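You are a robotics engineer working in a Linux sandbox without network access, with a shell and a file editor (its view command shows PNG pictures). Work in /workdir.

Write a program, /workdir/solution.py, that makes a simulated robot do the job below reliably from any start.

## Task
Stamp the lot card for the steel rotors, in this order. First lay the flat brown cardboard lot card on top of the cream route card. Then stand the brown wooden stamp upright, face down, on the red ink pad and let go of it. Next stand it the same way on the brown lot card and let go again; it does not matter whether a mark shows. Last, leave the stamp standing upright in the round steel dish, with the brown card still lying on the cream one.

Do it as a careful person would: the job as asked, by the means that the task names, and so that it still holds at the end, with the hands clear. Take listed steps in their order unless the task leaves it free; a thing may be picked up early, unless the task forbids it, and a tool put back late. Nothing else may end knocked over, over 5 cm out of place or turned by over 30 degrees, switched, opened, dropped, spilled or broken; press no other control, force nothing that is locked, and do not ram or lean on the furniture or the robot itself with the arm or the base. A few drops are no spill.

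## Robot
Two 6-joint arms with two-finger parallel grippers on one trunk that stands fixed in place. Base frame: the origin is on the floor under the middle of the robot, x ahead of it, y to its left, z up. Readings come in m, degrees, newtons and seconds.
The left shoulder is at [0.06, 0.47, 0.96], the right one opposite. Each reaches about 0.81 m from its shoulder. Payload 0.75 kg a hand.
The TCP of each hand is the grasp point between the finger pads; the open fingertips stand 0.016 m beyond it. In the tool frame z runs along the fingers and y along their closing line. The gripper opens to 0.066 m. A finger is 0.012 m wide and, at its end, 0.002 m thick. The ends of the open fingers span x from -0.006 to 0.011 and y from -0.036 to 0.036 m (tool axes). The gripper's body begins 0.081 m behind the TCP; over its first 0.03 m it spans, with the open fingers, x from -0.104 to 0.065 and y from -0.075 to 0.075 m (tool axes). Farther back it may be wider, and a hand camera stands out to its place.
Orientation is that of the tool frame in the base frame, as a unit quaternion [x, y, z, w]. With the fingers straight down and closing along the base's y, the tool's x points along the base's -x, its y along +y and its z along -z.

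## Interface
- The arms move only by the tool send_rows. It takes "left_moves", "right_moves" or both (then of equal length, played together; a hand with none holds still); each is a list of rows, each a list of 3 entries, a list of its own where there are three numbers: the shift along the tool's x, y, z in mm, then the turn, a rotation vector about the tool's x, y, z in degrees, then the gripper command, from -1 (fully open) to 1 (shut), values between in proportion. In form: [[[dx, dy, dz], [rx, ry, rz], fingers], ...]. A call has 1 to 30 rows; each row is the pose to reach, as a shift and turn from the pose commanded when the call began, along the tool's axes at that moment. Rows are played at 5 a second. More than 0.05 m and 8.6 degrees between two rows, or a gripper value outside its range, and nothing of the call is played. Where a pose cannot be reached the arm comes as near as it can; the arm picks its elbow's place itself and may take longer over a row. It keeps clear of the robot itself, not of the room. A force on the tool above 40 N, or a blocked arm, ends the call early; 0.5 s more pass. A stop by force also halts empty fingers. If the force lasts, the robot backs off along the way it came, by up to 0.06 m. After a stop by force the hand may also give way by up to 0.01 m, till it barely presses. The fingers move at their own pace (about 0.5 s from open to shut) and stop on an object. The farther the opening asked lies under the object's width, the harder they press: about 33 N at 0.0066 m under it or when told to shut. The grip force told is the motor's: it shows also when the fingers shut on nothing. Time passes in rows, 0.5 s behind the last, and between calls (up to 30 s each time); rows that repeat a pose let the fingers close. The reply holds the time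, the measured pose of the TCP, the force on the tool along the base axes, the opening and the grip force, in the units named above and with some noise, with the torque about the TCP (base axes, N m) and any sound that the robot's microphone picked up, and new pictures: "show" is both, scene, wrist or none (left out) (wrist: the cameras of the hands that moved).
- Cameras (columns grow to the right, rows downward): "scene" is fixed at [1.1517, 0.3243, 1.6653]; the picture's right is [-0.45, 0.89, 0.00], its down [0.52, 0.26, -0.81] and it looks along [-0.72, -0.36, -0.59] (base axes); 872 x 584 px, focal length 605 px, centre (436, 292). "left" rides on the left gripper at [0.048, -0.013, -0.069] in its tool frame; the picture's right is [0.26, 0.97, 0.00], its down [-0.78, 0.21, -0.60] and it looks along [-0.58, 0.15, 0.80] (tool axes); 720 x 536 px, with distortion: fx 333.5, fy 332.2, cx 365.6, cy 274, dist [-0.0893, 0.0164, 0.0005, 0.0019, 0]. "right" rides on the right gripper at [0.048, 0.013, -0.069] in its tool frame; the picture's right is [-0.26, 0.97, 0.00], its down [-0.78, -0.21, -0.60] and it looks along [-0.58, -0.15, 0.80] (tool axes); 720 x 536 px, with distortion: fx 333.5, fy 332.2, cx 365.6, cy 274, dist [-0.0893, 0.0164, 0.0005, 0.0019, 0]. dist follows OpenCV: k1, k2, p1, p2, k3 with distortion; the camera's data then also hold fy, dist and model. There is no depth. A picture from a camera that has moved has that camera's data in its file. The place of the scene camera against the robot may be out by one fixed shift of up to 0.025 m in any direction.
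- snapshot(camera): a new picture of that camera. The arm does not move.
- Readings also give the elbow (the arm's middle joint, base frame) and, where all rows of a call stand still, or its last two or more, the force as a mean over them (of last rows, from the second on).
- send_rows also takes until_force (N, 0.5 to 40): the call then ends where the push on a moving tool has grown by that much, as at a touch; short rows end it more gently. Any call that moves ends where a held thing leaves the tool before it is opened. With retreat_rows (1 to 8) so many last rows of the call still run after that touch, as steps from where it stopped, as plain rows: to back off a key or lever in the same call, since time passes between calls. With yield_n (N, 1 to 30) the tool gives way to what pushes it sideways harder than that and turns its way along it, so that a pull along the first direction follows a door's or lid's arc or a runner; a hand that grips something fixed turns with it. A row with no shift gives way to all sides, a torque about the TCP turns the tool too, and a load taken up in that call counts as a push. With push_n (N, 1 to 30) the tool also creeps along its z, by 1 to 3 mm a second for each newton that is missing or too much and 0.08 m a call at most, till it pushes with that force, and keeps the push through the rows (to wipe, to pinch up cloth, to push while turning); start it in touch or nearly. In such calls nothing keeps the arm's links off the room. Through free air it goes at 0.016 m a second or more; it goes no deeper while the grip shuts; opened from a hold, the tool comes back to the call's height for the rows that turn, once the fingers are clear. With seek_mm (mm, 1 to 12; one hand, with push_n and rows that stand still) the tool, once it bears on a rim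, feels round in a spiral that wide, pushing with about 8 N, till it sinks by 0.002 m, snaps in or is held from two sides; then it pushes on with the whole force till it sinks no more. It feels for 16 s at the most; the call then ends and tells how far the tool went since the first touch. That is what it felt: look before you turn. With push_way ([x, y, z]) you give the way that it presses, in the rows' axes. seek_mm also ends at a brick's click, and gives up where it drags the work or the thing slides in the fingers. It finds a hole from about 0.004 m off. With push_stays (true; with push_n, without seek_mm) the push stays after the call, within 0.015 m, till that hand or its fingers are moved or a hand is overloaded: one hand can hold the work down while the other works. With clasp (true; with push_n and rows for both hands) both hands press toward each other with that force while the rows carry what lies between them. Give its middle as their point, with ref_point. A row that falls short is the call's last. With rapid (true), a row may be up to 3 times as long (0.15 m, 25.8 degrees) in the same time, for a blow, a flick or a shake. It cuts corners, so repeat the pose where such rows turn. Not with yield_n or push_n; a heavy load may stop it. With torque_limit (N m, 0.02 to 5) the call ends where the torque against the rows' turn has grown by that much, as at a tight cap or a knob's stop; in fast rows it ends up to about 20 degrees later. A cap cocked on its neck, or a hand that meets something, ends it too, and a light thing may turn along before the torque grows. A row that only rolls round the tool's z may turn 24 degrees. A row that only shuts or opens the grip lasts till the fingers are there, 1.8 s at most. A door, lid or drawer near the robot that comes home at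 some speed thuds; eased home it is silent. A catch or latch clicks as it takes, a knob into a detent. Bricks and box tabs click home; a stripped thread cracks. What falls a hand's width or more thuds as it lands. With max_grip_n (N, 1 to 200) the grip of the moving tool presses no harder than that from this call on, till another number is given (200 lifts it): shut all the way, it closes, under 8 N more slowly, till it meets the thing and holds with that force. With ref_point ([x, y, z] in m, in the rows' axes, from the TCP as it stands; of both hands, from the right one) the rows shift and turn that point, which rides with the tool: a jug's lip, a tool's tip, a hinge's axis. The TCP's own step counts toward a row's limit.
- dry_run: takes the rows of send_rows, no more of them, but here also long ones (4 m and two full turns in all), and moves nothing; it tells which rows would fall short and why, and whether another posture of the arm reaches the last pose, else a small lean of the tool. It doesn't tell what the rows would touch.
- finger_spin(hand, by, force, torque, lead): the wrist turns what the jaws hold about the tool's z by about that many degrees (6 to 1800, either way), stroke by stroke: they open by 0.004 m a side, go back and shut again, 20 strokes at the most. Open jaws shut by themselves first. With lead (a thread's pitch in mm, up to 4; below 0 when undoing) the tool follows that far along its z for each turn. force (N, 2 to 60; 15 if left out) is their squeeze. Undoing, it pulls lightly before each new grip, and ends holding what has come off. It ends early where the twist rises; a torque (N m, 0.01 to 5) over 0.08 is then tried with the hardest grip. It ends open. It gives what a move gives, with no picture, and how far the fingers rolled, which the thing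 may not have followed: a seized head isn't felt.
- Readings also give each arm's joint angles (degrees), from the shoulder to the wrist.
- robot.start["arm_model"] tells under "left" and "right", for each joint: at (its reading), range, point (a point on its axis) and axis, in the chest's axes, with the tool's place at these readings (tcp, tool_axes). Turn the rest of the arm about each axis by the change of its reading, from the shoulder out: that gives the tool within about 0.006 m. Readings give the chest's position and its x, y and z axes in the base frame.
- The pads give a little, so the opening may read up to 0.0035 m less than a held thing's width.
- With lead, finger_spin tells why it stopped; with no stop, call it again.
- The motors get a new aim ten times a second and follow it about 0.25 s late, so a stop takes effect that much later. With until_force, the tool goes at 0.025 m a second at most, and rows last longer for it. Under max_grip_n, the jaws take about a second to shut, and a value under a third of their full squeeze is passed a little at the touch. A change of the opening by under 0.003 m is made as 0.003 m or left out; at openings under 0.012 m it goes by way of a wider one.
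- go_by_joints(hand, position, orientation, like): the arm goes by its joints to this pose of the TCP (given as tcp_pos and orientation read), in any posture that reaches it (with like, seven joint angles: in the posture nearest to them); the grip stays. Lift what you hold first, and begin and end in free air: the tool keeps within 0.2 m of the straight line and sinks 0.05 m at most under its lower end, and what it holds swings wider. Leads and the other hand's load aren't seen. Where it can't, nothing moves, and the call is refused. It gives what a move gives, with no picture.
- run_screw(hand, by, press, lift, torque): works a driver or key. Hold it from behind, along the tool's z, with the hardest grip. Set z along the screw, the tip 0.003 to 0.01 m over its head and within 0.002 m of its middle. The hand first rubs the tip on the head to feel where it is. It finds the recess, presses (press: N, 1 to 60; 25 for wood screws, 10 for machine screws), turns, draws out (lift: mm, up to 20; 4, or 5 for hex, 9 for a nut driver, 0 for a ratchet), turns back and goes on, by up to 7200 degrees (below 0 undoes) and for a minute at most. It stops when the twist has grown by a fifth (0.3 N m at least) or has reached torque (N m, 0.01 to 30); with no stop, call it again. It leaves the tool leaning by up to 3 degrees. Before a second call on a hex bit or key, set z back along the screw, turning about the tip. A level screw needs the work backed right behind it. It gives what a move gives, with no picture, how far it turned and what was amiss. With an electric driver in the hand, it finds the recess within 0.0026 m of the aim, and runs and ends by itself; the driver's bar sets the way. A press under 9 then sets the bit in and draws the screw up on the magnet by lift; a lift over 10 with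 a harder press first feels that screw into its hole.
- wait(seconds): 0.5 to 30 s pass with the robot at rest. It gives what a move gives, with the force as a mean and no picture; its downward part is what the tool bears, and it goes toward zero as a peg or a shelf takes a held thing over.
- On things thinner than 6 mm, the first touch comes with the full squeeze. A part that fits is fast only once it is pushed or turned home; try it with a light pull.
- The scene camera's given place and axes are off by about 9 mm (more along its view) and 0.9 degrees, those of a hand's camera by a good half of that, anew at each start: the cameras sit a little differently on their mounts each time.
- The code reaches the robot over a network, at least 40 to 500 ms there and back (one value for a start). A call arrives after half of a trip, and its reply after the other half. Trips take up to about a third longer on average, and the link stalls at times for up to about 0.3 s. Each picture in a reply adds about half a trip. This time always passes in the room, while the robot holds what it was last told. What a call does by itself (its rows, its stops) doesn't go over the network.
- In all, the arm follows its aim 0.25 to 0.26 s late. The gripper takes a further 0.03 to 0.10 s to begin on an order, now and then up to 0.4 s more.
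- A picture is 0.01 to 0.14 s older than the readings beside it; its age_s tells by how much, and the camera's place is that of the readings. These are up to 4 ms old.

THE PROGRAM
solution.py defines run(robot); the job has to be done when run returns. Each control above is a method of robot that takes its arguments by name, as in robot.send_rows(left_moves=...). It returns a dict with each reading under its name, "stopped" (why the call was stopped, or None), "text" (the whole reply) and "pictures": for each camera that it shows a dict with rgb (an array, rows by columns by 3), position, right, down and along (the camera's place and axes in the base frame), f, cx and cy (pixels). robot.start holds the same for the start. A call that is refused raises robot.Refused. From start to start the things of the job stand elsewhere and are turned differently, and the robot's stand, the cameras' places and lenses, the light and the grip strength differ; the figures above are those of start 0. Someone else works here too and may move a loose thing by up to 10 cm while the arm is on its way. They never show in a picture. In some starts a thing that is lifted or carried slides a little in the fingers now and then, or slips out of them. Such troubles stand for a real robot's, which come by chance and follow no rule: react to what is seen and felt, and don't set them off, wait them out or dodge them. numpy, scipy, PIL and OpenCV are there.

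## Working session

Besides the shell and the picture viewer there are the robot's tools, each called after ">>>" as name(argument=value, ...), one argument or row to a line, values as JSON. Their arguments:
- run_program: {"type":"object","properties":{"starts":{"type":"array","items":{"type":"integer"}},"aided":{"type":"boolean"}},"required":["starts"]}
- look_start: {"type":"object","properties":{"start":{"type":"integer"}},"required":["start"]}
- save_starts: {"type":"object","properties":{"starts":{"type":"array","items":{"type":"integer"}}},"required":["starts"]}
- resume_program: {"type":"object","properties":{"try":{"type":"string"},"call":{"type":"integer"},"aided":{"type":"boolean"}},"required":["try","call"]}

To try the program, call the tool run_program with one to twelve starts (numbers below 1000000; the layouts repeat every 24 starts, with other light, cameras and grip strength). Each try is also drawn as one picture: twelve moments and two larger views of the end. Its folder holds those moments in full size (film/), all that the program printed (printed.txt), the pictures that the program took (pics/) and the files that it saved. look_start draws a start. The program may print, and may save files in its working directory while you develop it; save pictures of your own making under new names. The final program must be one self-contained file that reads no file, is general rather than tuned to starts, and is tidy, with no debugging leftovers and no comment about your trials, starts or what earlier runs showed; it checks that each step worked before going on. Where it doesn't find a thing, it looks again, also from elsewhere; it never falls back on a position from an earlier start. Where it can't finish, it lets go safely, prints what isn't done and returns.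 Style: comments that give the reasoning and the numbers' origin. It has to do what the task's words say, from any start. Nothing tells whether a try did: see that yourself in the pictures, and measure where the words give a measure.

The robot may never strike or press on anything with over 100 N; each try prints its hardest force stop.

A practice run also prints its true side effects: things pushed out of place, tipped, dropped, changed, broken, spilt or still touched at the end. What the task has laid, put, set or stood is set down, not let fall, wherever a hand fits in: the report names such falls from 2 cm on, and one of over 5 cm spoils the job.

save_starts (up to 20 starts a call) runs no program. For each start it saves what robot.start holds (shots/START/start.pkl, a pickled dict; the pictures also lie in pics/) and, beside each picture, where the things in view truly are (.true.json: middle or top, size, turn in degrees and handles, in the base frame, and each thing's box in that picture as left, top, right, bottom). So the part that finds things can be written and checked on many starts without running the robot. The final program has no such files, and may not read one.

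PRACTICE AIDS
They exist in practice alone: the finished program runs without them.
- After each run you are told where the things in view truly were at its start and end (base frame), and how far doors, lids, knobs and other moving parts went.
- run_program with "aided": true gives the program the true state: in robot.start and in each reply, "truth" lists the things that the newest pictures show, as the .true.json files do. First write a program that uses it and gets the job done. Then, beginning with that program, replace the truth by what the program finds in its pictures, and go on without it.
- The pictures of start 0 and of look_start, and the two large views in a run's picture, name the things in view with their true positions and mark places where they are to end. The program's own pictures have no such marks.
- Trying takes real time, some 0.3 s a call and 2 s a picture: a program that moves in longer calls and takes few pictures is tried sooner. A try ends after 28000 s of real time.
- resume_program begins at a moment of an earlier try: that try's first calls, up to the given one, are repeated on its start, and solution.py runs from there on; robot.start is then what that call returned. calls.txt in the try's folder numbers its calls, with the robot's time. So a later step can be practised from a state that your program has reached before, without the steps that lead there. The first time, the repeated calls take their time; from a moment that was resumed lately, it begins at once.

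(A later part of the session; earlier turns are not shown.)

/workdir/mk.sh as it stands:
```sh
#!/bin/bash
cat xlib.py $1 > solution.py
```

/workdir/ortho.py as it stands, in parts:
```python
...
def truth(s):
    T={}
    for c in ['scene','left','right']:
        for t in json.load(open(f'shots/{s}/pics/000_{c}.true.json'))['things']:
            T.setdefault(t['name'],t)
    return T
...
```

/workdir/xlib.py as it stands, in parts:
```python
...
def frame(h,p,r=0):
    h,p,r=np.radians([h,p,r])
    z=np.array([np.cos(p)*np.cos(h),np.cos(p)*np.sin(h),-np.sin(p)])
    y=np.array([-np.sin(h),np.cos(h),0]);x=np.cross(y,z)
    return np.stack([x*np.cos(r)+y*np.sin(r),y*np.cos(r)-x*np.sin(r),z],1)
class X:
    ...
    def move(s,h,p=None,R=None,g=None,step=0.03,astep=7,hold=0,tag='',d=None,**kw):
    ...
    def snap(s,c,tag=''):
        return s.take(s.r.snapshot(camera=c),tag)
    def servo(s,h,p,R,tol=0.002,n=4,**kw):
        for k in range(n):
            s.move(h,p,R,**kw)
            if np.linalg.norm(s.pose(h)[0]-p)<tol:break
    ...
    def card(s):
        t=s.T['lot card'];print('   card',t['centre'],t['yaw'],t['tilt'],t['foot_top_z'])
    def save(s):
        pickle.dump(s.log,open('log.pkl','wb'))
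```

View /workdir/pics/o.png

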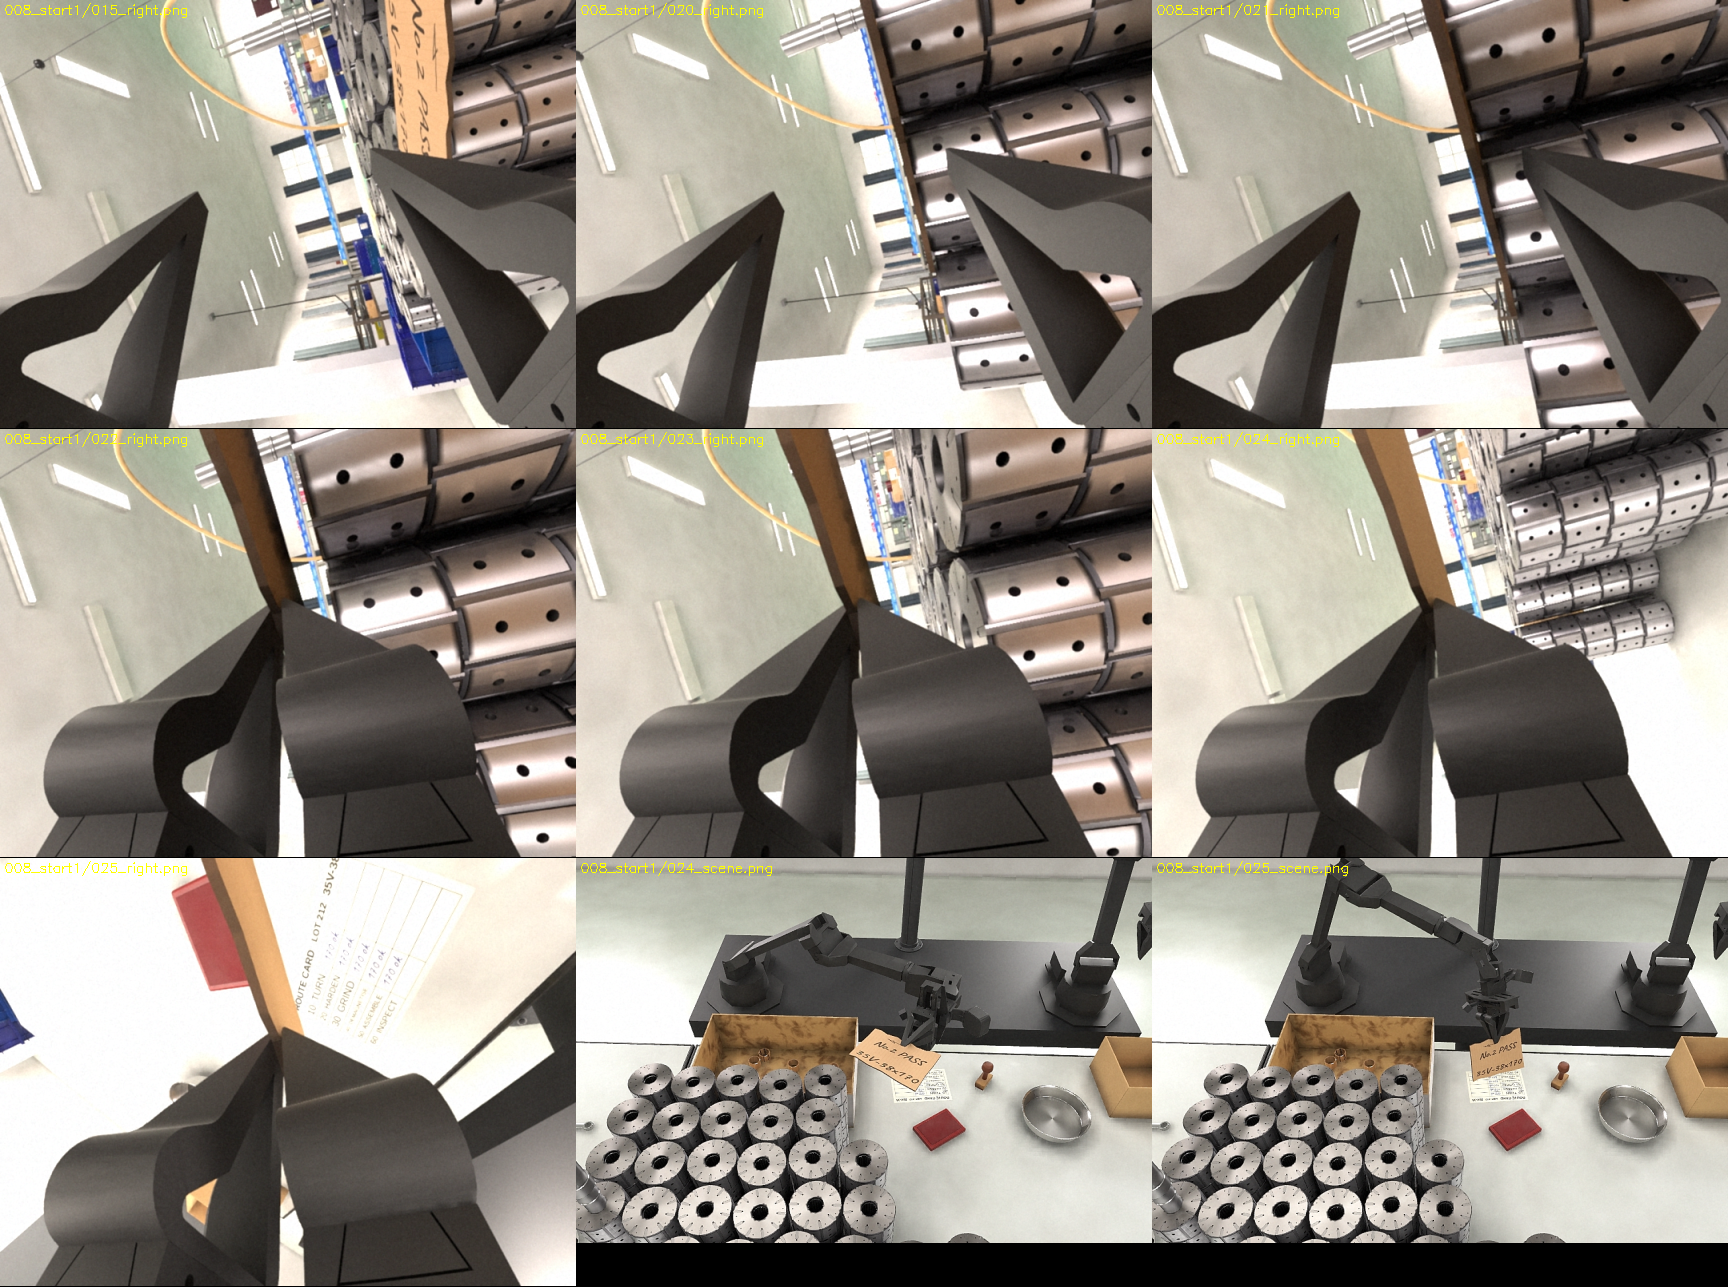

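```bash
cd /workdir; ls; cat xlib.py; cat kin.py; cat e5.py; cat ortho.py
```

```text
e1.py
e2.py
e3.py
e4.py
e5.py
kin.py
meas.py
mk.sh
mont.py
ortho.py
pics
pnp.py
runs
shots
solution.py
start0
survey.py
xlib.py
import numpy as np, pickle
from scipy.spatial.transform import Rotation as Rot
np.set_printoptions(precision=4,suppress=True)
def frame(h,p,r=0):
    h,p,r=np.radians([h,p,r])
    z=np.array([np.cos(p)*np.cos(h),np.cos(p)*np.sin(h),-np.sin(p)])
    y=np.array([-np.sin(h),np.cos(h),0]);x=np.cross(y,z)
    return np.stack([x*np.cos(r)+y*np.sin(r),y*np.cos(r)-x*np.sin(r),z],1)
class X:
    def __init__(s,robot):
        s.r=robot;s.last=robot.start;s.g={'left':-1,'right':-1};s.log=[];s.T={}
        s.take(robot.start,'start')
    def take(s,r,tag):
        s.last={**s.last,**r};s.log.append((tag,s.last))
        for t in r.get('truth',[]) or []:
            s.T[t['name']]=t
        return r
    def pose(s,h):
        return np.array(s.last[h+'_tcp_pos']),Rot.from_quat(s.last[h+'_orientation']).as_matrix()
    def rep(s,h,tag):
        r=s.last
        print(tag,'t',r['time'],'p',r[h+'_tcp_pos'],'F',r[h+'_ft_force'],'w',r[h+'_gripper_width'],r[h+'_finger_force'],'q',r[h+'_joint angles'],r['stopped'] or '',end='')
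    def move(s,h,p=None,R=None,g=None,step=0.03,astep=7,hold=0,tag='',d=None,**kw):
        p0,R0=s.pose(h)
        if d is not None:p=p0+np.array(d)
        p=p0 if p is None else np.array(p);R=R0 if R is None else R
        if g is not None:s.g[h]=g
        dp=R0.T@(p-p0);dr=Rot.from_matrix(R0.T@R).as_rotvec(degrees=True)
        n=int(max(1,np.ceil(np.linalg.norm(dp)/step),np.ceil(np.linalg.norm(dr)/astep)))
        n=min(n,30-hold)
        rows=[[list(dp*1000*k/n),list(dr*k/n),s.g[h]] for k in list(range(1,n+1))+[n]*hold]
        s.take(s.r.send_rows(**{h+'_moves':rows},**kw),tag)
        p1,R1=s.pose(h)
        s.rep(h,tag);print(' err',((p1-p)*1000).round(1),Rot.from_matrix(R1@R.T).as_rotvec(degrees=True).round(1))
        return s.last
    def snap(s,c,tag=''):
        return s.take(s.r.snapshot(camera=c),tag)
    def servo(s,h,p,R,tol=0.002,n=4,**kw):
        for k in range(n):
            s.move(h,p,R,**kw)
            if np.linalg.norm(s.pose(h)[0]-p)<tol:break
    def joints(s,h,p,R,like=None):
        kw={} if like is None else dict(like=list(like))
        s.take(s.r.go_by_joints(hand=h,position=list(p),orientation=list(Rot.from_matrix(R).as_quat()),**kw),'j');s.rep(h,'joints');print()
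    def card(s):
        t=s.T['lot card'];print('   card',t['centre'],t['yaw'],t['tilt'],t['foot_top_z'])
    def save(s):
        pickle.dump(s.log,open('log.pkl','wb'))
import numpy as np
from xlib import frame
from scipy.spatial.transform import Rotation as Rot
SH={'left':np.array([0.06,0.47,0.96]),'right':np.array([0.06,-0.47,0.96])}
L1,L2,L3,OFF=0.3058,0.300,0.2,11.24
def ik(h,p,R):
    w=p-L3*R[:,2]-SH[h];r=np.hypot(w[0],w[1]);d=np.linalg.norm(w)
    c=(d*d-L1*L1-L2*L2)/(2*L1*L2)
    if abs(c)>1:return None
    b=np.arccos(c);a=np.arctan2(r,w[2])-np.arctan2(L2*np.sin(b),L1+L2*np.cos(b));y=np.arctan2(w[1],w[0])
    F=Rot.from_euler('ZY',[y,a+b]).as_matrix()
    q4,q5,q6=Rot.from_matrix(F.T@R).as_euler('ZYZ',degrees=True)
    return np.array([np.degrees(y),np.degrees(a)-OFF,0,np.degrees(b)+OFF,q4,q5,q6])
if __name__=='__main__':
    import pickle
    np.set_printoptions(precision=1,suppress=True)
    for tag,r in pickle.load(open('runs/006_start0/log.pkl','rb'))[8:16]:
        for h in SH:
            print(h,ik(h,np.array(r[h+'_tcp_pos']),Rot.from_quat(r[h+'_orientation']).as_matrix()),r[h+'_joint angles'])
    from ortho import truth
    for s in range(24):
        T=truth(s);row=[]
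        for n,z in [('inspection stamp',0.857),('ink pad',0.871),('route card',0.86),('dish',0.865)]:
            c=np.array(T[n].get('centre',T[n].get('top')));t=''
            for h in SH:
                best=0
                for pit in range(90,10,-5):
                    hd=np.degrees(np.arctan2(c[1]-SH[h][1],c[0]-SH[h][0]))
                    q=[ik(h,np.array([c[0],c[1],z+dz]),frame(hd,pit)) for dz in (0,0.06)]
                    if all(k is not None and k[3]>30 for k in q):best=pit;break
                t+=' %s%2d'%(h[0],best)
            row.append(n[:5]+t)
        print(s,*row,sep=' | ',end='');print('  box',T['shipping box']['centre'] if 'shipping box' in T else None, T['route card']['centre'])
def u(h): return np.array([np.cos(np.radians(h)),np.sin(np.radians(h)),0])
def run(robot):
    x=X(robot);h='right'
    x.snap('scene')
    route=np.array(x.T['route card']['centre'])
    try:
        t=x.T['lot card'];k=np.array(t['centre']);hd=-29+t['yaw']+90
        edge=k-0.046*u(hd)-0.015*u(hd+90)
        x.move(h,edge-0.07*u(hd)+[0,0,0.07],frame(hd,5,-90),tag='turn',show='both')
        R=frame(hd,2,-90)
        x.servo(h,edge-0.06*u(hd)+[0,0,0.010],R,tag='down',tol=0.005)
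        x.servo(h,edge-0.03*u(hd)+[0,0,0.005],R,tag='near',step=0.008,tol=0.004)
        x.snap('right')
        x.move(h,edge+0.003*u(hd)+[0,0,0.005],R,tag='in',step=0.006,show='both');x.card()
        x.move(h,g=1,hold=6,tag='shut',show='both');x.card()
        x.move(h,d=[0,0,0.04],step=0.01,tag='lift',show='both');x.card()
        x.move(h,d=[0.0,0.26,0.0],step=0.015,tag='left',show='both');x.card()
        R=frame(35,62,-90)
        tcp=route-0.02*u(35)+[0,0,0.073]
        x.move(h,tcp+[0,0,0.10],R,step=0.015,tag='over',show='both');x.card()
        p0,R0=x.pose(h)
        for hd,pit in [(0,62),(15,62),(35,62),(50,62),(35,50),(35,70)]:
            for back in (0.02,0.04,0.06):
                p=route-back*u(hd)+[0,0,0.025]
                r=robot.dry_run(right_moves=[[list(R0.T@(p-p0)*1000),list(Rot.from_matrix(R0.T@frame(hd,pit,-90)).as_rotvec(degrees=True)),-1]])
                print(hd,pit,back,r['text'])
    finally:
        x.save()
import json,pickle,numpy as np,cv2
def truth(s):
    T={}
    for c in ['scene','left','right']:
        for t in json.load(open(f'shots/{s}/pics/000_{c}.true.json'))['things']:
            T.setdefault(t['name'],t)
    return T
def proj(p,P):
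    d=P-p['position']
    x=d@p['right'];y=d@p['down'];z=d@p['along']
    x=x/z;y=y/z
    if 'dist' in p:
        k1,k2,p1,p2,k3=p['dist'];r2=x*x+y*y
        g=1+k1*r2+k2*r2*r2+k3*r2**3
        x,y=x*g+2*p1*x*y+p2*(r2+2*x*x),y*g+p1*(r2+2*y*y)+2*p2*x*y
    return np.stack([p['f']*x+p['cx'],p.get('fy',p['f'])*y+p['cy']],-1)
def ortho(p,c,z,half,res):
    n=int(2*half/res)
    r,k=np.mgrid[0:n,0:n]
    P=np.stack([c[0]+half-r*res,c[1]+half-k*res,np.full(r.shape,z)],-1)
    uv=proj(p,P).astype(np.float32)
    return cv2.remap(p['rgb'],uv[...,0],uv[...,1],cv2.INTER_CUBIC)
if __name__=='__main__':
    ims=[]
    for s in [1,8,3,15]:
        st=pickle.load(open(f'shots/{s}/start.pkl','rb'));T=truth(s)
        im=ortho(st['pictures']['scene'],T['lot card']['centre'],1.02,0.2,0.0005)
        for g in range(0,800,100):
            cv2.line(im,(g,0),(g,799),(0,255,0),1);cv2.line(im,(0,g),(799,g),(0,255,0),1)
        ims.append(im)
    cv2.imwrite('pics/o.png',np.vstack([np.hstack(ims[:2]),np.hstack(ims[2:])])[...,::-1])
```

View /workdir/start0/pics/000_scene.png

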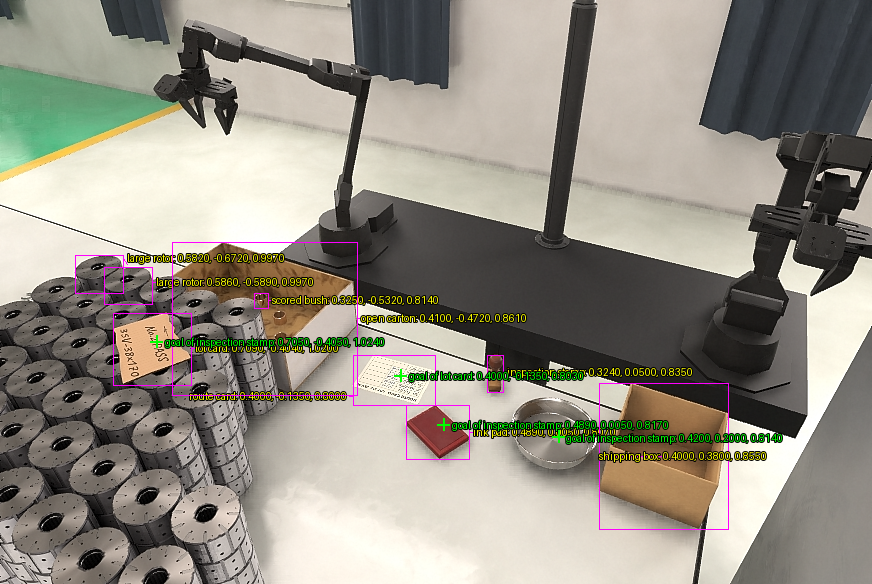

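```bash
cd /workdir; cat runs/008_start1/calls.txt | tail -12; tail -c 1500 runs/008_start1/printed.txt; python -c "
from ortho import truth
import json
T=truth(1)
for k,v in T.items():
    if 'rotor' not in k: print(json.dumps(v))
"
```

```text
28 43.1 s dry_run
29 43.2 s dry_run
30 43.2 s dry_run
31 43.3 s dry_run
32 43.4 s dry_run
33 43.4 s dry_run
34 43.5 s dry_run
35 43.5 s dry_run
36 43.6 s dry_run
37 43.6 s dry_run
38 43.7 s dry_run
39 43.8 s dry_run
]
   card [0.522, -0.311, 1.02] -89.0 0 [1.018, 1.021]
shut t 33.5 p [0.4758, -0.301, 1.0241] F [-9.9, -7.7, 2.1] w 0.0019 32.8 q [47.6, 14.9, 0.0, 117.7, -98.3, 78.0, 43.5]  err [ 1.2  0.7 -0.2] [ 0.1 -0.  -0.1]
   card [0.524, -0.313, 1.038] -89.0 3 [1.031, 1.045]
lift t 35.2 p [0.4767, -0.3002, 1.0508] F [-1.5, -0.9, -9.2] w 0.0019 33.1 q [47.6, 11.6, 0.0, 115.9, -97.0, 77.2, 36.5]  err [  0.9   0.8 -13.3] [-1.5  1.1  0.1]
   card [0.525, -0.313, 1.064] -89.0 2 [1.06, 1.068]
left t 39.4 p [0.4793, -0.0398, 1.068] F [-12.3, -28.8, -2.7] w 0.0019 33.0 q [65.1, 53.8, 0.0, 38.8, -87.8, 92.9, 2.5]  err [ 2.6  0.4 17.2] [ 1.  -0.9  0.2]
   card [0.518, -0.062, 1.079] -92.0 3 [1.071, 1.086]
over t 42.6 p [0.3308, 0.0034, 0.9584] F [2.0, 7.8, -5.2] w 0.0019 33.0 q [65.4, 23.7, 0.0, 80.7, -17.9, 53.4, -52.2]  err [ -2.8  -0.1 -14.6] [-1.4 -0.2  0.2]
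   card [0.358, 0.01, 0.913] -43.0 63 [0.819, 1.006]
0 62 0.02 every row is in reach
0 62 0.04 every row is in reach
0 62 0.06 every row is in reach
15 62 0.02 every row is in reach
15 62 0.04 every row is in reach
15 62 0.06 every row is in reach
35 62 0.02 every row is in reach
35 62 0.04 every row is in reach
35 62 0.06 every row is in reach
50 62 0.02 every row is in reach
50 62 0.04 every row is in reach
50 62 0.06 every row is in reach
35 50 0.02 every row is in reach
35 50 0.04 every row is in reach
35 50 0.06 every row is in reach
35 70 0.02 every row is in reach
35 70 0.04 every row is in reach
35 70 0.06 every row is in reach
{"name": "lot card", "centre": [0.659, -0.254, 1.02], "size": [0.166, 0.155, 0.003], "yaw": -90.0, "tilt": 0, "foot_top_z": [1.018, 1.021], "box": [236, 371, 385, 493]}
{"name": "route card", "centre": [0.35, 0.015, 0.8], "size": [0.14, 0.1, 0.0], "yaw": -84.0, "tilt": 0, "foot_top_z": [0.8, 0.8], "box": [475, 320, 570, 372]}
{"name": "inspection stamp", "centre": [0.336, 0.171, 0.835], "size": [0.048, 0.028, 0.07], "yaw": -35.0, "tilt": 0, "foot_top_z": [0.8, 0.87], "box": [603, 308, 632, 353]}
{"name": "ink pad", "centre": [0.481, 0.051, 0.807], "size": [0.1, 0.07, 0.014], "yaw": -55.0, "tilt": 0, "foot_top_z": [0.8, 0.814], "box": [509, 380, 590, 445]}
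{"name": "dish", "top": [0.446, 0.312, 0.814], "size": [0.094, 0.094], "yaw": -15.0}
{"name": "bronze bush", "centre": [0.37, -0.452, 0.814], "size": [0.031, 0.031, 0.02], "yaw": -90.0, "tilt": 0, "foot_top_z": [0.804, 0.824]}
```

```bash
cd /workdir; cat > e6.py <<'EOF'
def u(h): return np.array([np.cos(np.radians(h)),np.sin(np.radians(h)),0])
def run(robot):
    x=X(robot);h='right';x.g[h]=1
    x.snap('scene')
    route=np.array(x.T['route card']['centre']);hd=6;pit=70
    R=frame(hd,pit,-90)
    try:
        far=route+0.046*u(hd)-0.015*u(hd+90)
        L=0.09
        tcp=far-L*R[:,2]
        x.move(h,tcp+[0,0,0.06],R,step=0.015,tag='over',show='both');x.card()
        x.servo(h,tcp+[0,0,0.015],R,step=0.005,tag='near',tol=0.004,show='scene');x.card()
        x.move(h,tcp+[0,0,0.005],R,step=0.003,tag='touch',show='both');x.card()
        x.move(h,tcp+[0,0,0.005],R,g=0.3,hold=3,tag='open',show='both');x.card()
        # lower finger tip on an arc about the far edge
        low=-R[:,1] if R[2,1]>0 else R[:,1]
        for phi,w in [(55,0.045),(42,0.066),(30,0.066),(18,0.066),(8,0.066),(3,0.066)]:
            r=0.078+0.012*(70-phi)/70
            tip=far+r*(-np.cos(np.radians(phi))*u(hd)+[0,0,np.sin(np.radians(phi))])
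            p=tip-0.016*R[:,2]-low*w/2
            x.move(h,p+[0,0,0.006],R,g=1-2*w/0.066,step=0.003,tag='arc%d'%phi,show='both');x.card()
        x.move(h,d=-0.015*u(hd)+[0,0,0.008],step=0.003,tag='back',show='both');x.card()
        x.move(h,d=[0,0,0.12],step=0.01,tag='up',show='both');x.card()
        print(x.T['route card'])
    finally:
        x.save()
EOF
./mk.sh e6.py; head -30 runs/008_start1/calls.txt
```

```text
1 3.0 s send_rows
2 5.8 s send_rows
3 8.1 s send_rows
4 9.5 s send_rows
5 10.8 s send_rows
6 12.5 s send_rows
7 18.4 s send_rows
8 19.6 s send_rows
9 21.4 s send_rows
10 21.4 s snapshot
11 25.0 s send_rows
12 26.3 s send_rows
13 27.1 s send_rows
14 28.4 s send_rows
15 29.2 s send_rows
16 29.3 s snapshot
17 31.1 s send_rows
18 33.5 s send_rows
19 35.2 s send_rows
20 39.4 s send_rows
21 42.6 s send_rows
22 42.8 s dry_run
23 42.8 s dry_run
24 42.9 s dry_run
25 43.0 s dry_run
26 43.0 s dry_run
27 43.1 s dry_run
28 43.1 s dry_run
29 43.2 s dry_run
30 43.2 s dry_run
```

>>> resume_program(
  try="runs/008_start1",
  call=21,
  aided=true,
)

```text
start 1: the program ran to its end; ended at 66 s after 14 calls; force stops 0; side effects: none; picture: runs/009_start1/film.png
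truly, at the start (base frame, m): lot card middle [0.659, -0.254, 1.02], turned -90.0 degrees; route card middle [0.35, 0.015, 0.8], turned -84.0 degrees; inspection stamp middle [0.336, 0.171, 0.835], turned -35.0 degrees; ink pad middle [0.481, 0.051, 0.807], turned -55.0 degrees; dish top [0.446, 0.312, 0.814], turned -15.0 degrees; large rotor middle [0.532, -0.522, 0.997], turned -85.0 degrees; large rotor middle [0.532, -0.522, 0.953], turned -81.0 degrees; large rotor middle [0.537, -0.439, 0.997], turned -72.0 degrees; large rotor middle [0.532, -0.521, 0.909], turned -70.0 degrees; large rotor middle [0.537, -0.439, 0.953], turned -56.0 degrees; large rotor middle [0.617, -0.526, 0.997], turned -78.0 degrees; bronze bush middle [0.37, -0.452, 0.814], turned -90.0 degrees; large rotor middle [0.532, -0.522, 0.866], turned -88.0 degrees; bronze bush middle [0.303, -0.402, 0.814], turned -90.0 degrees; large rotor middle [0.529, -0.356, 0.997], turned -82.0 degrees; large rotor middle [0.617, -0.526, 0.953], turned -67.0 degrees
truly, at the end (base frame, m): lot card middle [0.376, -0.007, 0.802], turned -52.0 degrees; route card middle [0.35, 0.015, 0.8], turned -84.0 degrees; inspection stamp middle [0.336, 0.171, 0.835], turned -35.0 degrees; ink pad middle [0.481, 0.051, 0.807], turned -55.0 degrees; dish top [0.446, 0.312, 0.814], turned -15.0 degrees; bronze bush middle [0.318, -0.202, 0.814], turned -90.0 degrees; large rotor middle [0.522, -0.191, 0.953], turned -86.0 degrees; large rotor middle [0.522, -0.191, 0.997], turned -57.0 degrees; large rotor middle [0.522, -0.192, 0.909], turned -76.0 degrees; large rotor middle [0.522, -0.192, 0.866], turned -72.0 degrees; large rotor middle [0.522, -0.191, 0.822], turned -77.0 degrees; bronze bush middle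 [0.309, -0.302, 0.814], turned -90.0 degrees; open carton middle [0.361, -0.322, 0.861], turned -90.0 degrees; large rotor middle [0.605, -0.196, 0.953], turned -55.0 degrees; shipping box middle [0.35, 0.53, 0.855], turned -90.0 degrees; large rotor middle [0.537, -0.273, 0.953], turned -88.0 degrees
-18.0, 66.2, -26.9]  err [0.9 0.9 6.1] [ 0.7 -0.  -0.5]
near t 48.5 p [0.3669, 0.0006, 0.8987] F [3.1, 5.8, 5.8] w 0.0019 32.9 q [62.7, 38.0, 0.0, 66.1, -18.1, 66.0, -27.1]  err [ 0.2 -1.1 -0.9] [-0.   0.3 -0.3]
   card [0.39, -0.005, 0.854] -75.0 69 [0.756, 0.952]
touch t 50.0 p [0.3685, 0.0019, 0.8951] F [4.0, 7.6, 11.9] w 0.0019 33.0 q [62.7, 38.2, 0.0, 66.5, -18.7, 64.8, -27.0]  err [1.8 0.2 5.5] [ 0.2 -0.3  0.1]
   card [0.393, -0.003, 0.851] -74.0 68 [0.753, 0.949]
open t 51.4 p [0.3655, 0.0023, 0.8845] F [3.2, 4.2, 5.8] w 0.0227 0.0 q [63.0, 39.0, 0.0, 67.2, -18.7, 64.2, -26.4]  err [-1.2  0.6 -5.1] [-0.3  0.  -0. ]
   card [0.388, -0.005, 0.838] -69.0 59 [0.742, 0.934]
arc55 t 52.9 p [0.3641, 0.0008, 0.8843] F [0.5, 1.5, 0.1] w 0.0448 0.0 q [63.0, 39.0, 0.0, 67.2, -18.5, 64.7, -26.9]  err [ -2.8  -0.9 -10.4] [-0.8  0.4  0.4]
   card [0.383, -0.006, 0.835] -65.0 52 [0.747, 0.922]
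arc42 t 53.9 p [0.364, 0.0001, 0.8819] F [9.8, 17.2, 0.3] w 0.0659 0.1 q [63.0, 39.0, 0.0, 67.6, -18.5, 64.3, -26.3]  err [ 2.5 -1.  -5.8] [-0.7  0.5 -0.1]
   card [0.381, -0.006, 0.829] -60.0 41 [0.756, 0.903]
arc30 t 55.8 p [0.3506, -0.002, 0.8681] F [10.4, 22.5, -2.9] w 0.0659 0.1 q [64.2, 38.5, 0.0, 71.2, -19.0, 62.0, -23.9]  err [ 1.  -1.9 -6.7] [-0.9  0.7 -0.3]
   card [0.376, -0.007, 0.802] -52.0 0 [0.8, 0.803]
arc18 t 57.4 p [0.3415, 0.0005, 0.8609] F [10.2, 21.4, -3.2] w 0.0659 0.1 q [65.4, 37.8, 0.0, 74.3, -20.5, 58.8, -21.1]  err [1.  1.6 1.7] [ 0.4 -0.5 -0.2]
   card [0.376, -0.007, 0.802] -52.0 0 [0.8, 0.803]
arc8 t 59.5 p [0.335, -0.0012, 0.8501] F [7.7, 17.2, -1.7] w 0.0659 0.0 q [65.9, 37.8, 0.0, 76.5, -21.0, 56.6, -20.2]  err [-0.4  0.4  5.4] [ 0.4 -0.4  0.3]
   card [0.376, -0.007, 0.802] -52.0 0 [0.8, 0.803]
arc3 t 61.1 p [0.3344, -0.0001, 0.8477] F [0.1, -3.9, 2.2] w 0.0659 0.0 q [65.9, 37.8, 0.0, 77.1, -21.0, 55.6, -19.5]  err [ 0.6  1.7 10.7] [ 1.  -0.4 -0.1]
   card [0.376, -0.007, 0.802] -52.0 0 [0.8, 0.803]
back t 63.0 p [0.3197, -0.0036, 0.8386] F [8.8, 19.7, -6.2] w 0.0659 0.0 q [67.3, 37.7, 0.0, 78.8, -21.1, 55.8, -18.0]  err [  0.2  -1.9 -17.1] [-1.3  0.7  0. ]
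   card [0.376, -0.007, 0.802] -52.0 0 [0.8, 0.803]
up t 66.0 p [0.3173, -0.0048, 0.9553] F [-0.3, -1.8, -9.1] w 0.0659 0.1 q [67.6, 30.2, 0.0, 68.5, -18.4, 73.3, -24.5]  err [-2.4 -1.2 -3.3] [-0.7  0.   0. ]
   card [0.376, -0.007, 0.802] -52.0 0 [0.8, 0.803]
{'name': 'route card', 'centre': [0.35, 0.015, 0.8], 'size': [0.14, 0.1, 0.0], 'yaw': -84.0, 'tilt': 0, 'foot_top_z': [0.8, 0.8]}
```

```bash
cd /workdir; ls runs/009_start1/pics | tr '\n' ' '; cat mont.py; python mont.py pics/m.png 4 0.55 $(ls runs/009_start1/pics/*scene.png | sed -n '3,14p')
```

```text
030_right.json 030_right.png 030_scene.json 030_scene.png 031_scene.json 031_scene.png 032_right.json 032_right.png 032_scene.json 032_scene.png 033_scene.json 033_scene.png 034_scene.json 034_scene.png 035_right.json 035_right.png 035_scene.json 035_scene.png 036_right.json 036_right.png 036_scene.json 036_scene.png 037_right.json 037_right.png 037_scene.json 037_scene.png 038_right.json 038_right.png 038_scene.json 038_scene.png 039_right.json 039_right.png 039_scene.json 039_scene.png 040_right.json 040_right.png 040_scene.json 040_scene.png 041_right.json 041_right.png 041_scene.json 041_scene.png 042_right.json 042_right.png 042_scene.json 042_scene.png 043_right.json 043_right.png 043_scene.json 043_scene.png 044_right.json 044_right.png 044_scene.json 044_scene.png import sys,cv2,numpy as np
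out=sys.argv[1];nc=int(sys.argv[2]);sc=float(sys.argv[3])
ims=[]
for f in sys.argv[4:]:
    im=cv2.imread(f)
    im=cv2.resize(im,(int(720*sc),int(im.shape[0]*720*sc/im.shape[1])),interpolation=cv2.INTER_AREA)
    c=np.zeros((int(536*sc)+1,int(720*sc),3),np.uint8);h=min(im.shape[0],c.shape[0]);c[:h]=im[:h]
    cv2.putText(c,'/'.join(f.split('/')[1::2])[-32:],(4,14),0,0.45,(0,255,255),1)
    ims.append(c)
while len(ims)%nc: ims.append(ims[0]*0)
cv2.imwrite(out,np.vstack([np.hstack(ims[i:i+nc]) for i in range(0,len(ims),nc)]))
```

View /workdir/runs/009_start1/film.png

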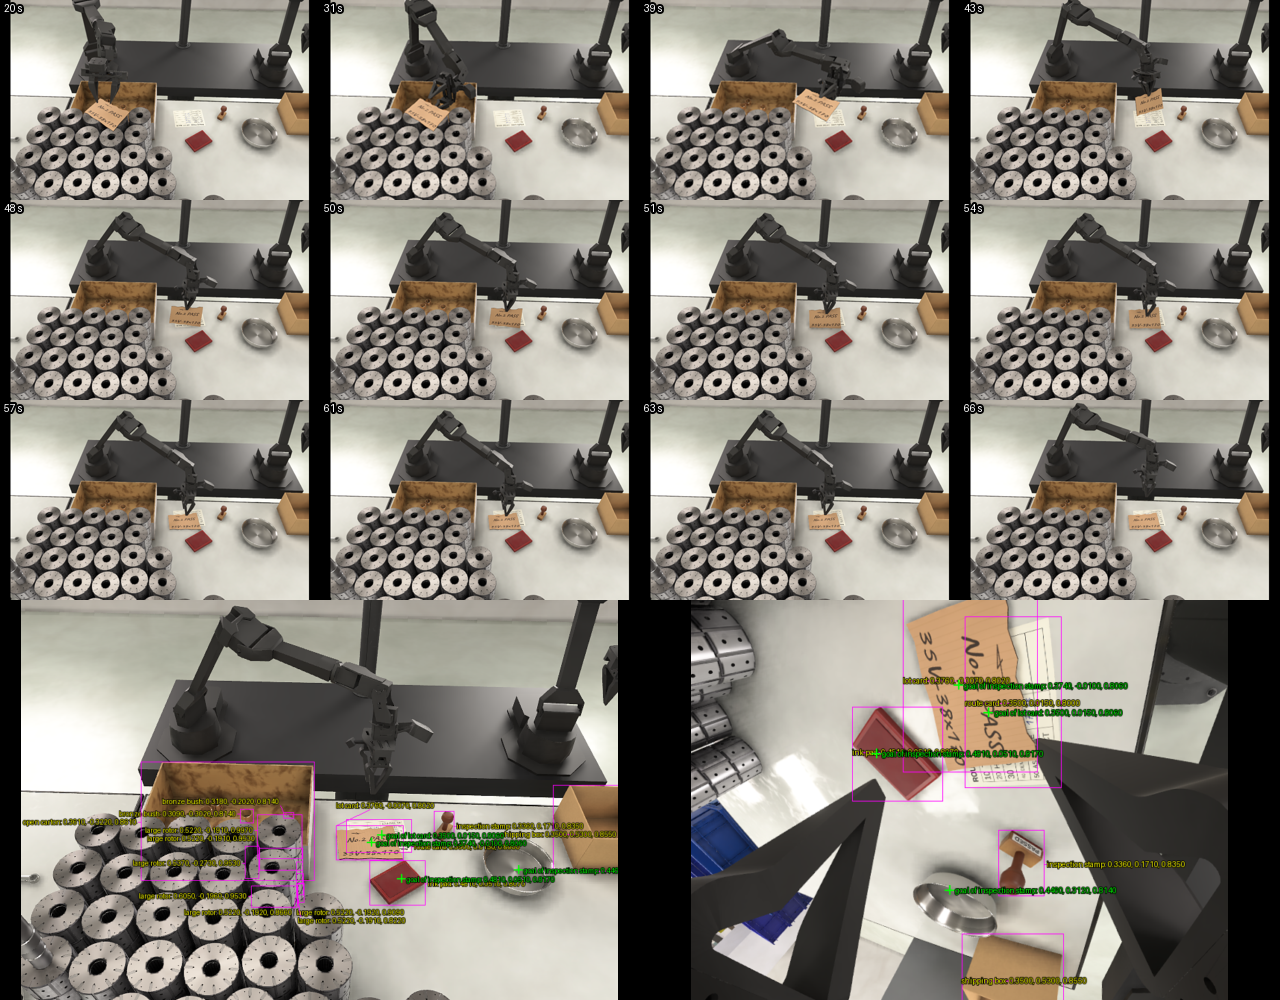

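```bash
cd /workdir; python mont.py pics/m.png 3 0.62 runs/009_start1/pics/0{32,35,36,37,38,39,40,42,43}_right.png
```

```text
(no output)
```

View /workdir/pics/m.png

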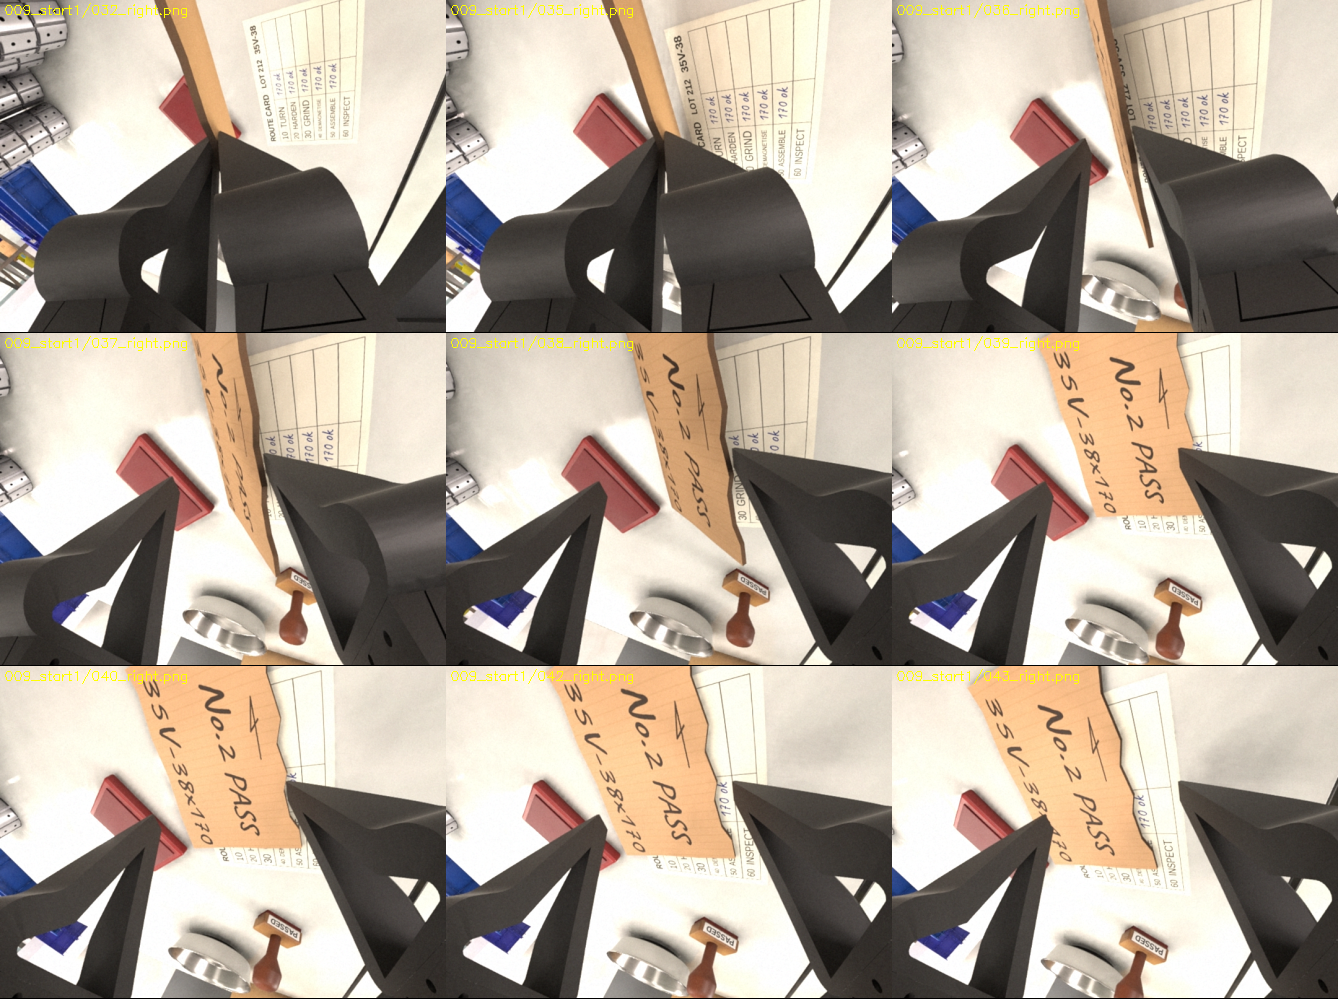

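```bash
cd /workdir; cat > e6.py <<'EOF'
def u(h): return np.array([np.cos(np.radians(h)),np.sin(np.radians(h)),0])
def run(robot):
    x=X(robot);h='right';x.g[h]=1
    x.snap('scene')
    route=np.array(x.T['route card']['centre']);hd=6;pit=70
    R=frame(hd,pit,-90)
    try:
        far=route+0.046*u(hd)-0.015*u(hd+90)
        tcp=far-0.09*R[:,2]
        x.move(h,tcp+[0,0,0.004],R,g=0.5,step=0.003,tag='open',show='scene');x.card()
        for dz,w in [(0.012,0.035),(0.025,0.055),(0.04,0.066),(0.05,0.066)]:
            x.move(h,tcp+[0,0,0.006-dz],R,g=1-2*w/0.066,step=0.003,tag='dn',show='both');x.card()
        for k in range(5):
            x.move(h,d=-0.01*u(hd)+[0,0,0.006],step=0.003,tag='back',show='scene');x.card()
        x.move(h,d=[0,0,0.07],step=0.01,tag='up',show='both');x.card()
        k=np.array(x.T['lot card']['centre'])
        R=frame(6,80,-90)
        x.servo(h,k+[0,0,0.05],R,g=-0.3,tag='over',tol=0.004)
        x.move(h,k+[0,0,0.0],R,step=0.004,tag='press',show='scene');x.card()
        x.move(h,d=[0,0,-0.015],step=0.004,tag='press',show='scene');x.card()
        x.move(h,d=[-0.02,0.03,-0.015],step=0.004,tag='drag',show='both');x.card()
        print(x.T['route card'])
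        x.move(h,d=[0,0,0.07],step=0.01,tag='up',show='both');x.card()
        print(x.T['route card'])
    finally:
        x.save()
EOF
./mk.sh e6.py; tail -16 runs/009_start1/calls.txt; head -12 runs/009_start1/printed.txt
```

```text
20 39.4 s send_rows
21 42.6 s send_rows
22 42.8 s snapshot
23 44.5 s send_rows
24 47.5 s send_rows
25 48.5 s send_rows
26 50.0 s send_rows
27 51.4 s send_rows
28 52.9 s send_rows
29 53.9 s send_rows
30 55.8 s send_rows
31 57.4 s send_rows
32 59.5 s send_rows
33 61.1 s send_rows
34 63.0 s send_rows
35 66.0 s send_rows
over t 44.5 p [0.3663, 0.0019, 0.9594] F [-12.0, -22.6, -5.2] w 0.0019 33.3 q [62.8, 34.4, 0.0, 61.0, -17.2, 72.6, -30.1]  err [-0.4  0.2 14.8] [ 1.5 -0.6  0.4]
   card [0.39, -0.003, 0.915] -75.0 68 [0.816, 1.013]
near t 47.5 p [0.3676, 0.0026, 0.9057] F [2.6, 4.4, 5.9] w 0.0019 33.2 q [62.7, 37.6, 0.0, 65.6, -18.0, 66.2, -26.9]  err [0.9 0.9 6.1] [ 0.7 -0.  -0.5]
near t 48.5 p [0.3669, 0.0006, 0.8987] F [3.1, 5.8, 5.8] w 0.0019 32.9 q [62.7, 38.0, 0.0, 66.1, -18.1, 66.0, -27.1]  err [ 0.2 -1.1 -0.9] [-0.   0.3 -0.3]
   card [0.39, -0.005, 0.854] -75.0 69 [0.756, 0.952]
touch t 50.0 p [0.3685, 0.0019, 0.8951] F [4.0, 7.6, 11.9] w 0.0019 33.0 q [62.7, 38.2, 0.0, 66.5, -18.7, 64.8, -27.0]  err [1.8 0.2 5.5] [ 0.2 -0.3  0.1]
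   card [0.393, -0.003, 0.851] -74.0 68 [0.753, 0.949]
open t 51.4 p [0.3655, 0.0023, 0.8845] F [3.2, 4.2, 5.8] w 0.0227 0.0 q [63.0, 39.0, 0.0, 67.2, -18.7, 64.2, -26.4]  err [-1.2  0.6 -5.1] [-0.3  0.  -0. ]
   card [0.388, -0.005, 0.838] -69.0 59 [0.742, 0.934]
arc55 t 52.9 p [0.3641, 0.0008, 0.8843] F [0.5, 1.5, 0.1] w 0.0448 0.0 q [63.0, 39.0, 0.0, 67.2, -18.5, 64.7, -26.9]  err [ -2.8  -0.9 -10.4] [-0.8  0.4  0.4]
   card [0.383, -0.006, 0.835] -65.0 52 [0.747, 0.922]
arc42 t 53.9 p [0.364, 0.0001, 0.8819] F [9.8, 17.2, 0.3] w 0.0659 0.1 q [63.0, 39.0, 0.0, 67.6, -18.5, 64.3, -26.3]  err [ 2.5 -1.  -5.8] [-0.7  0.5 -0.1]
```

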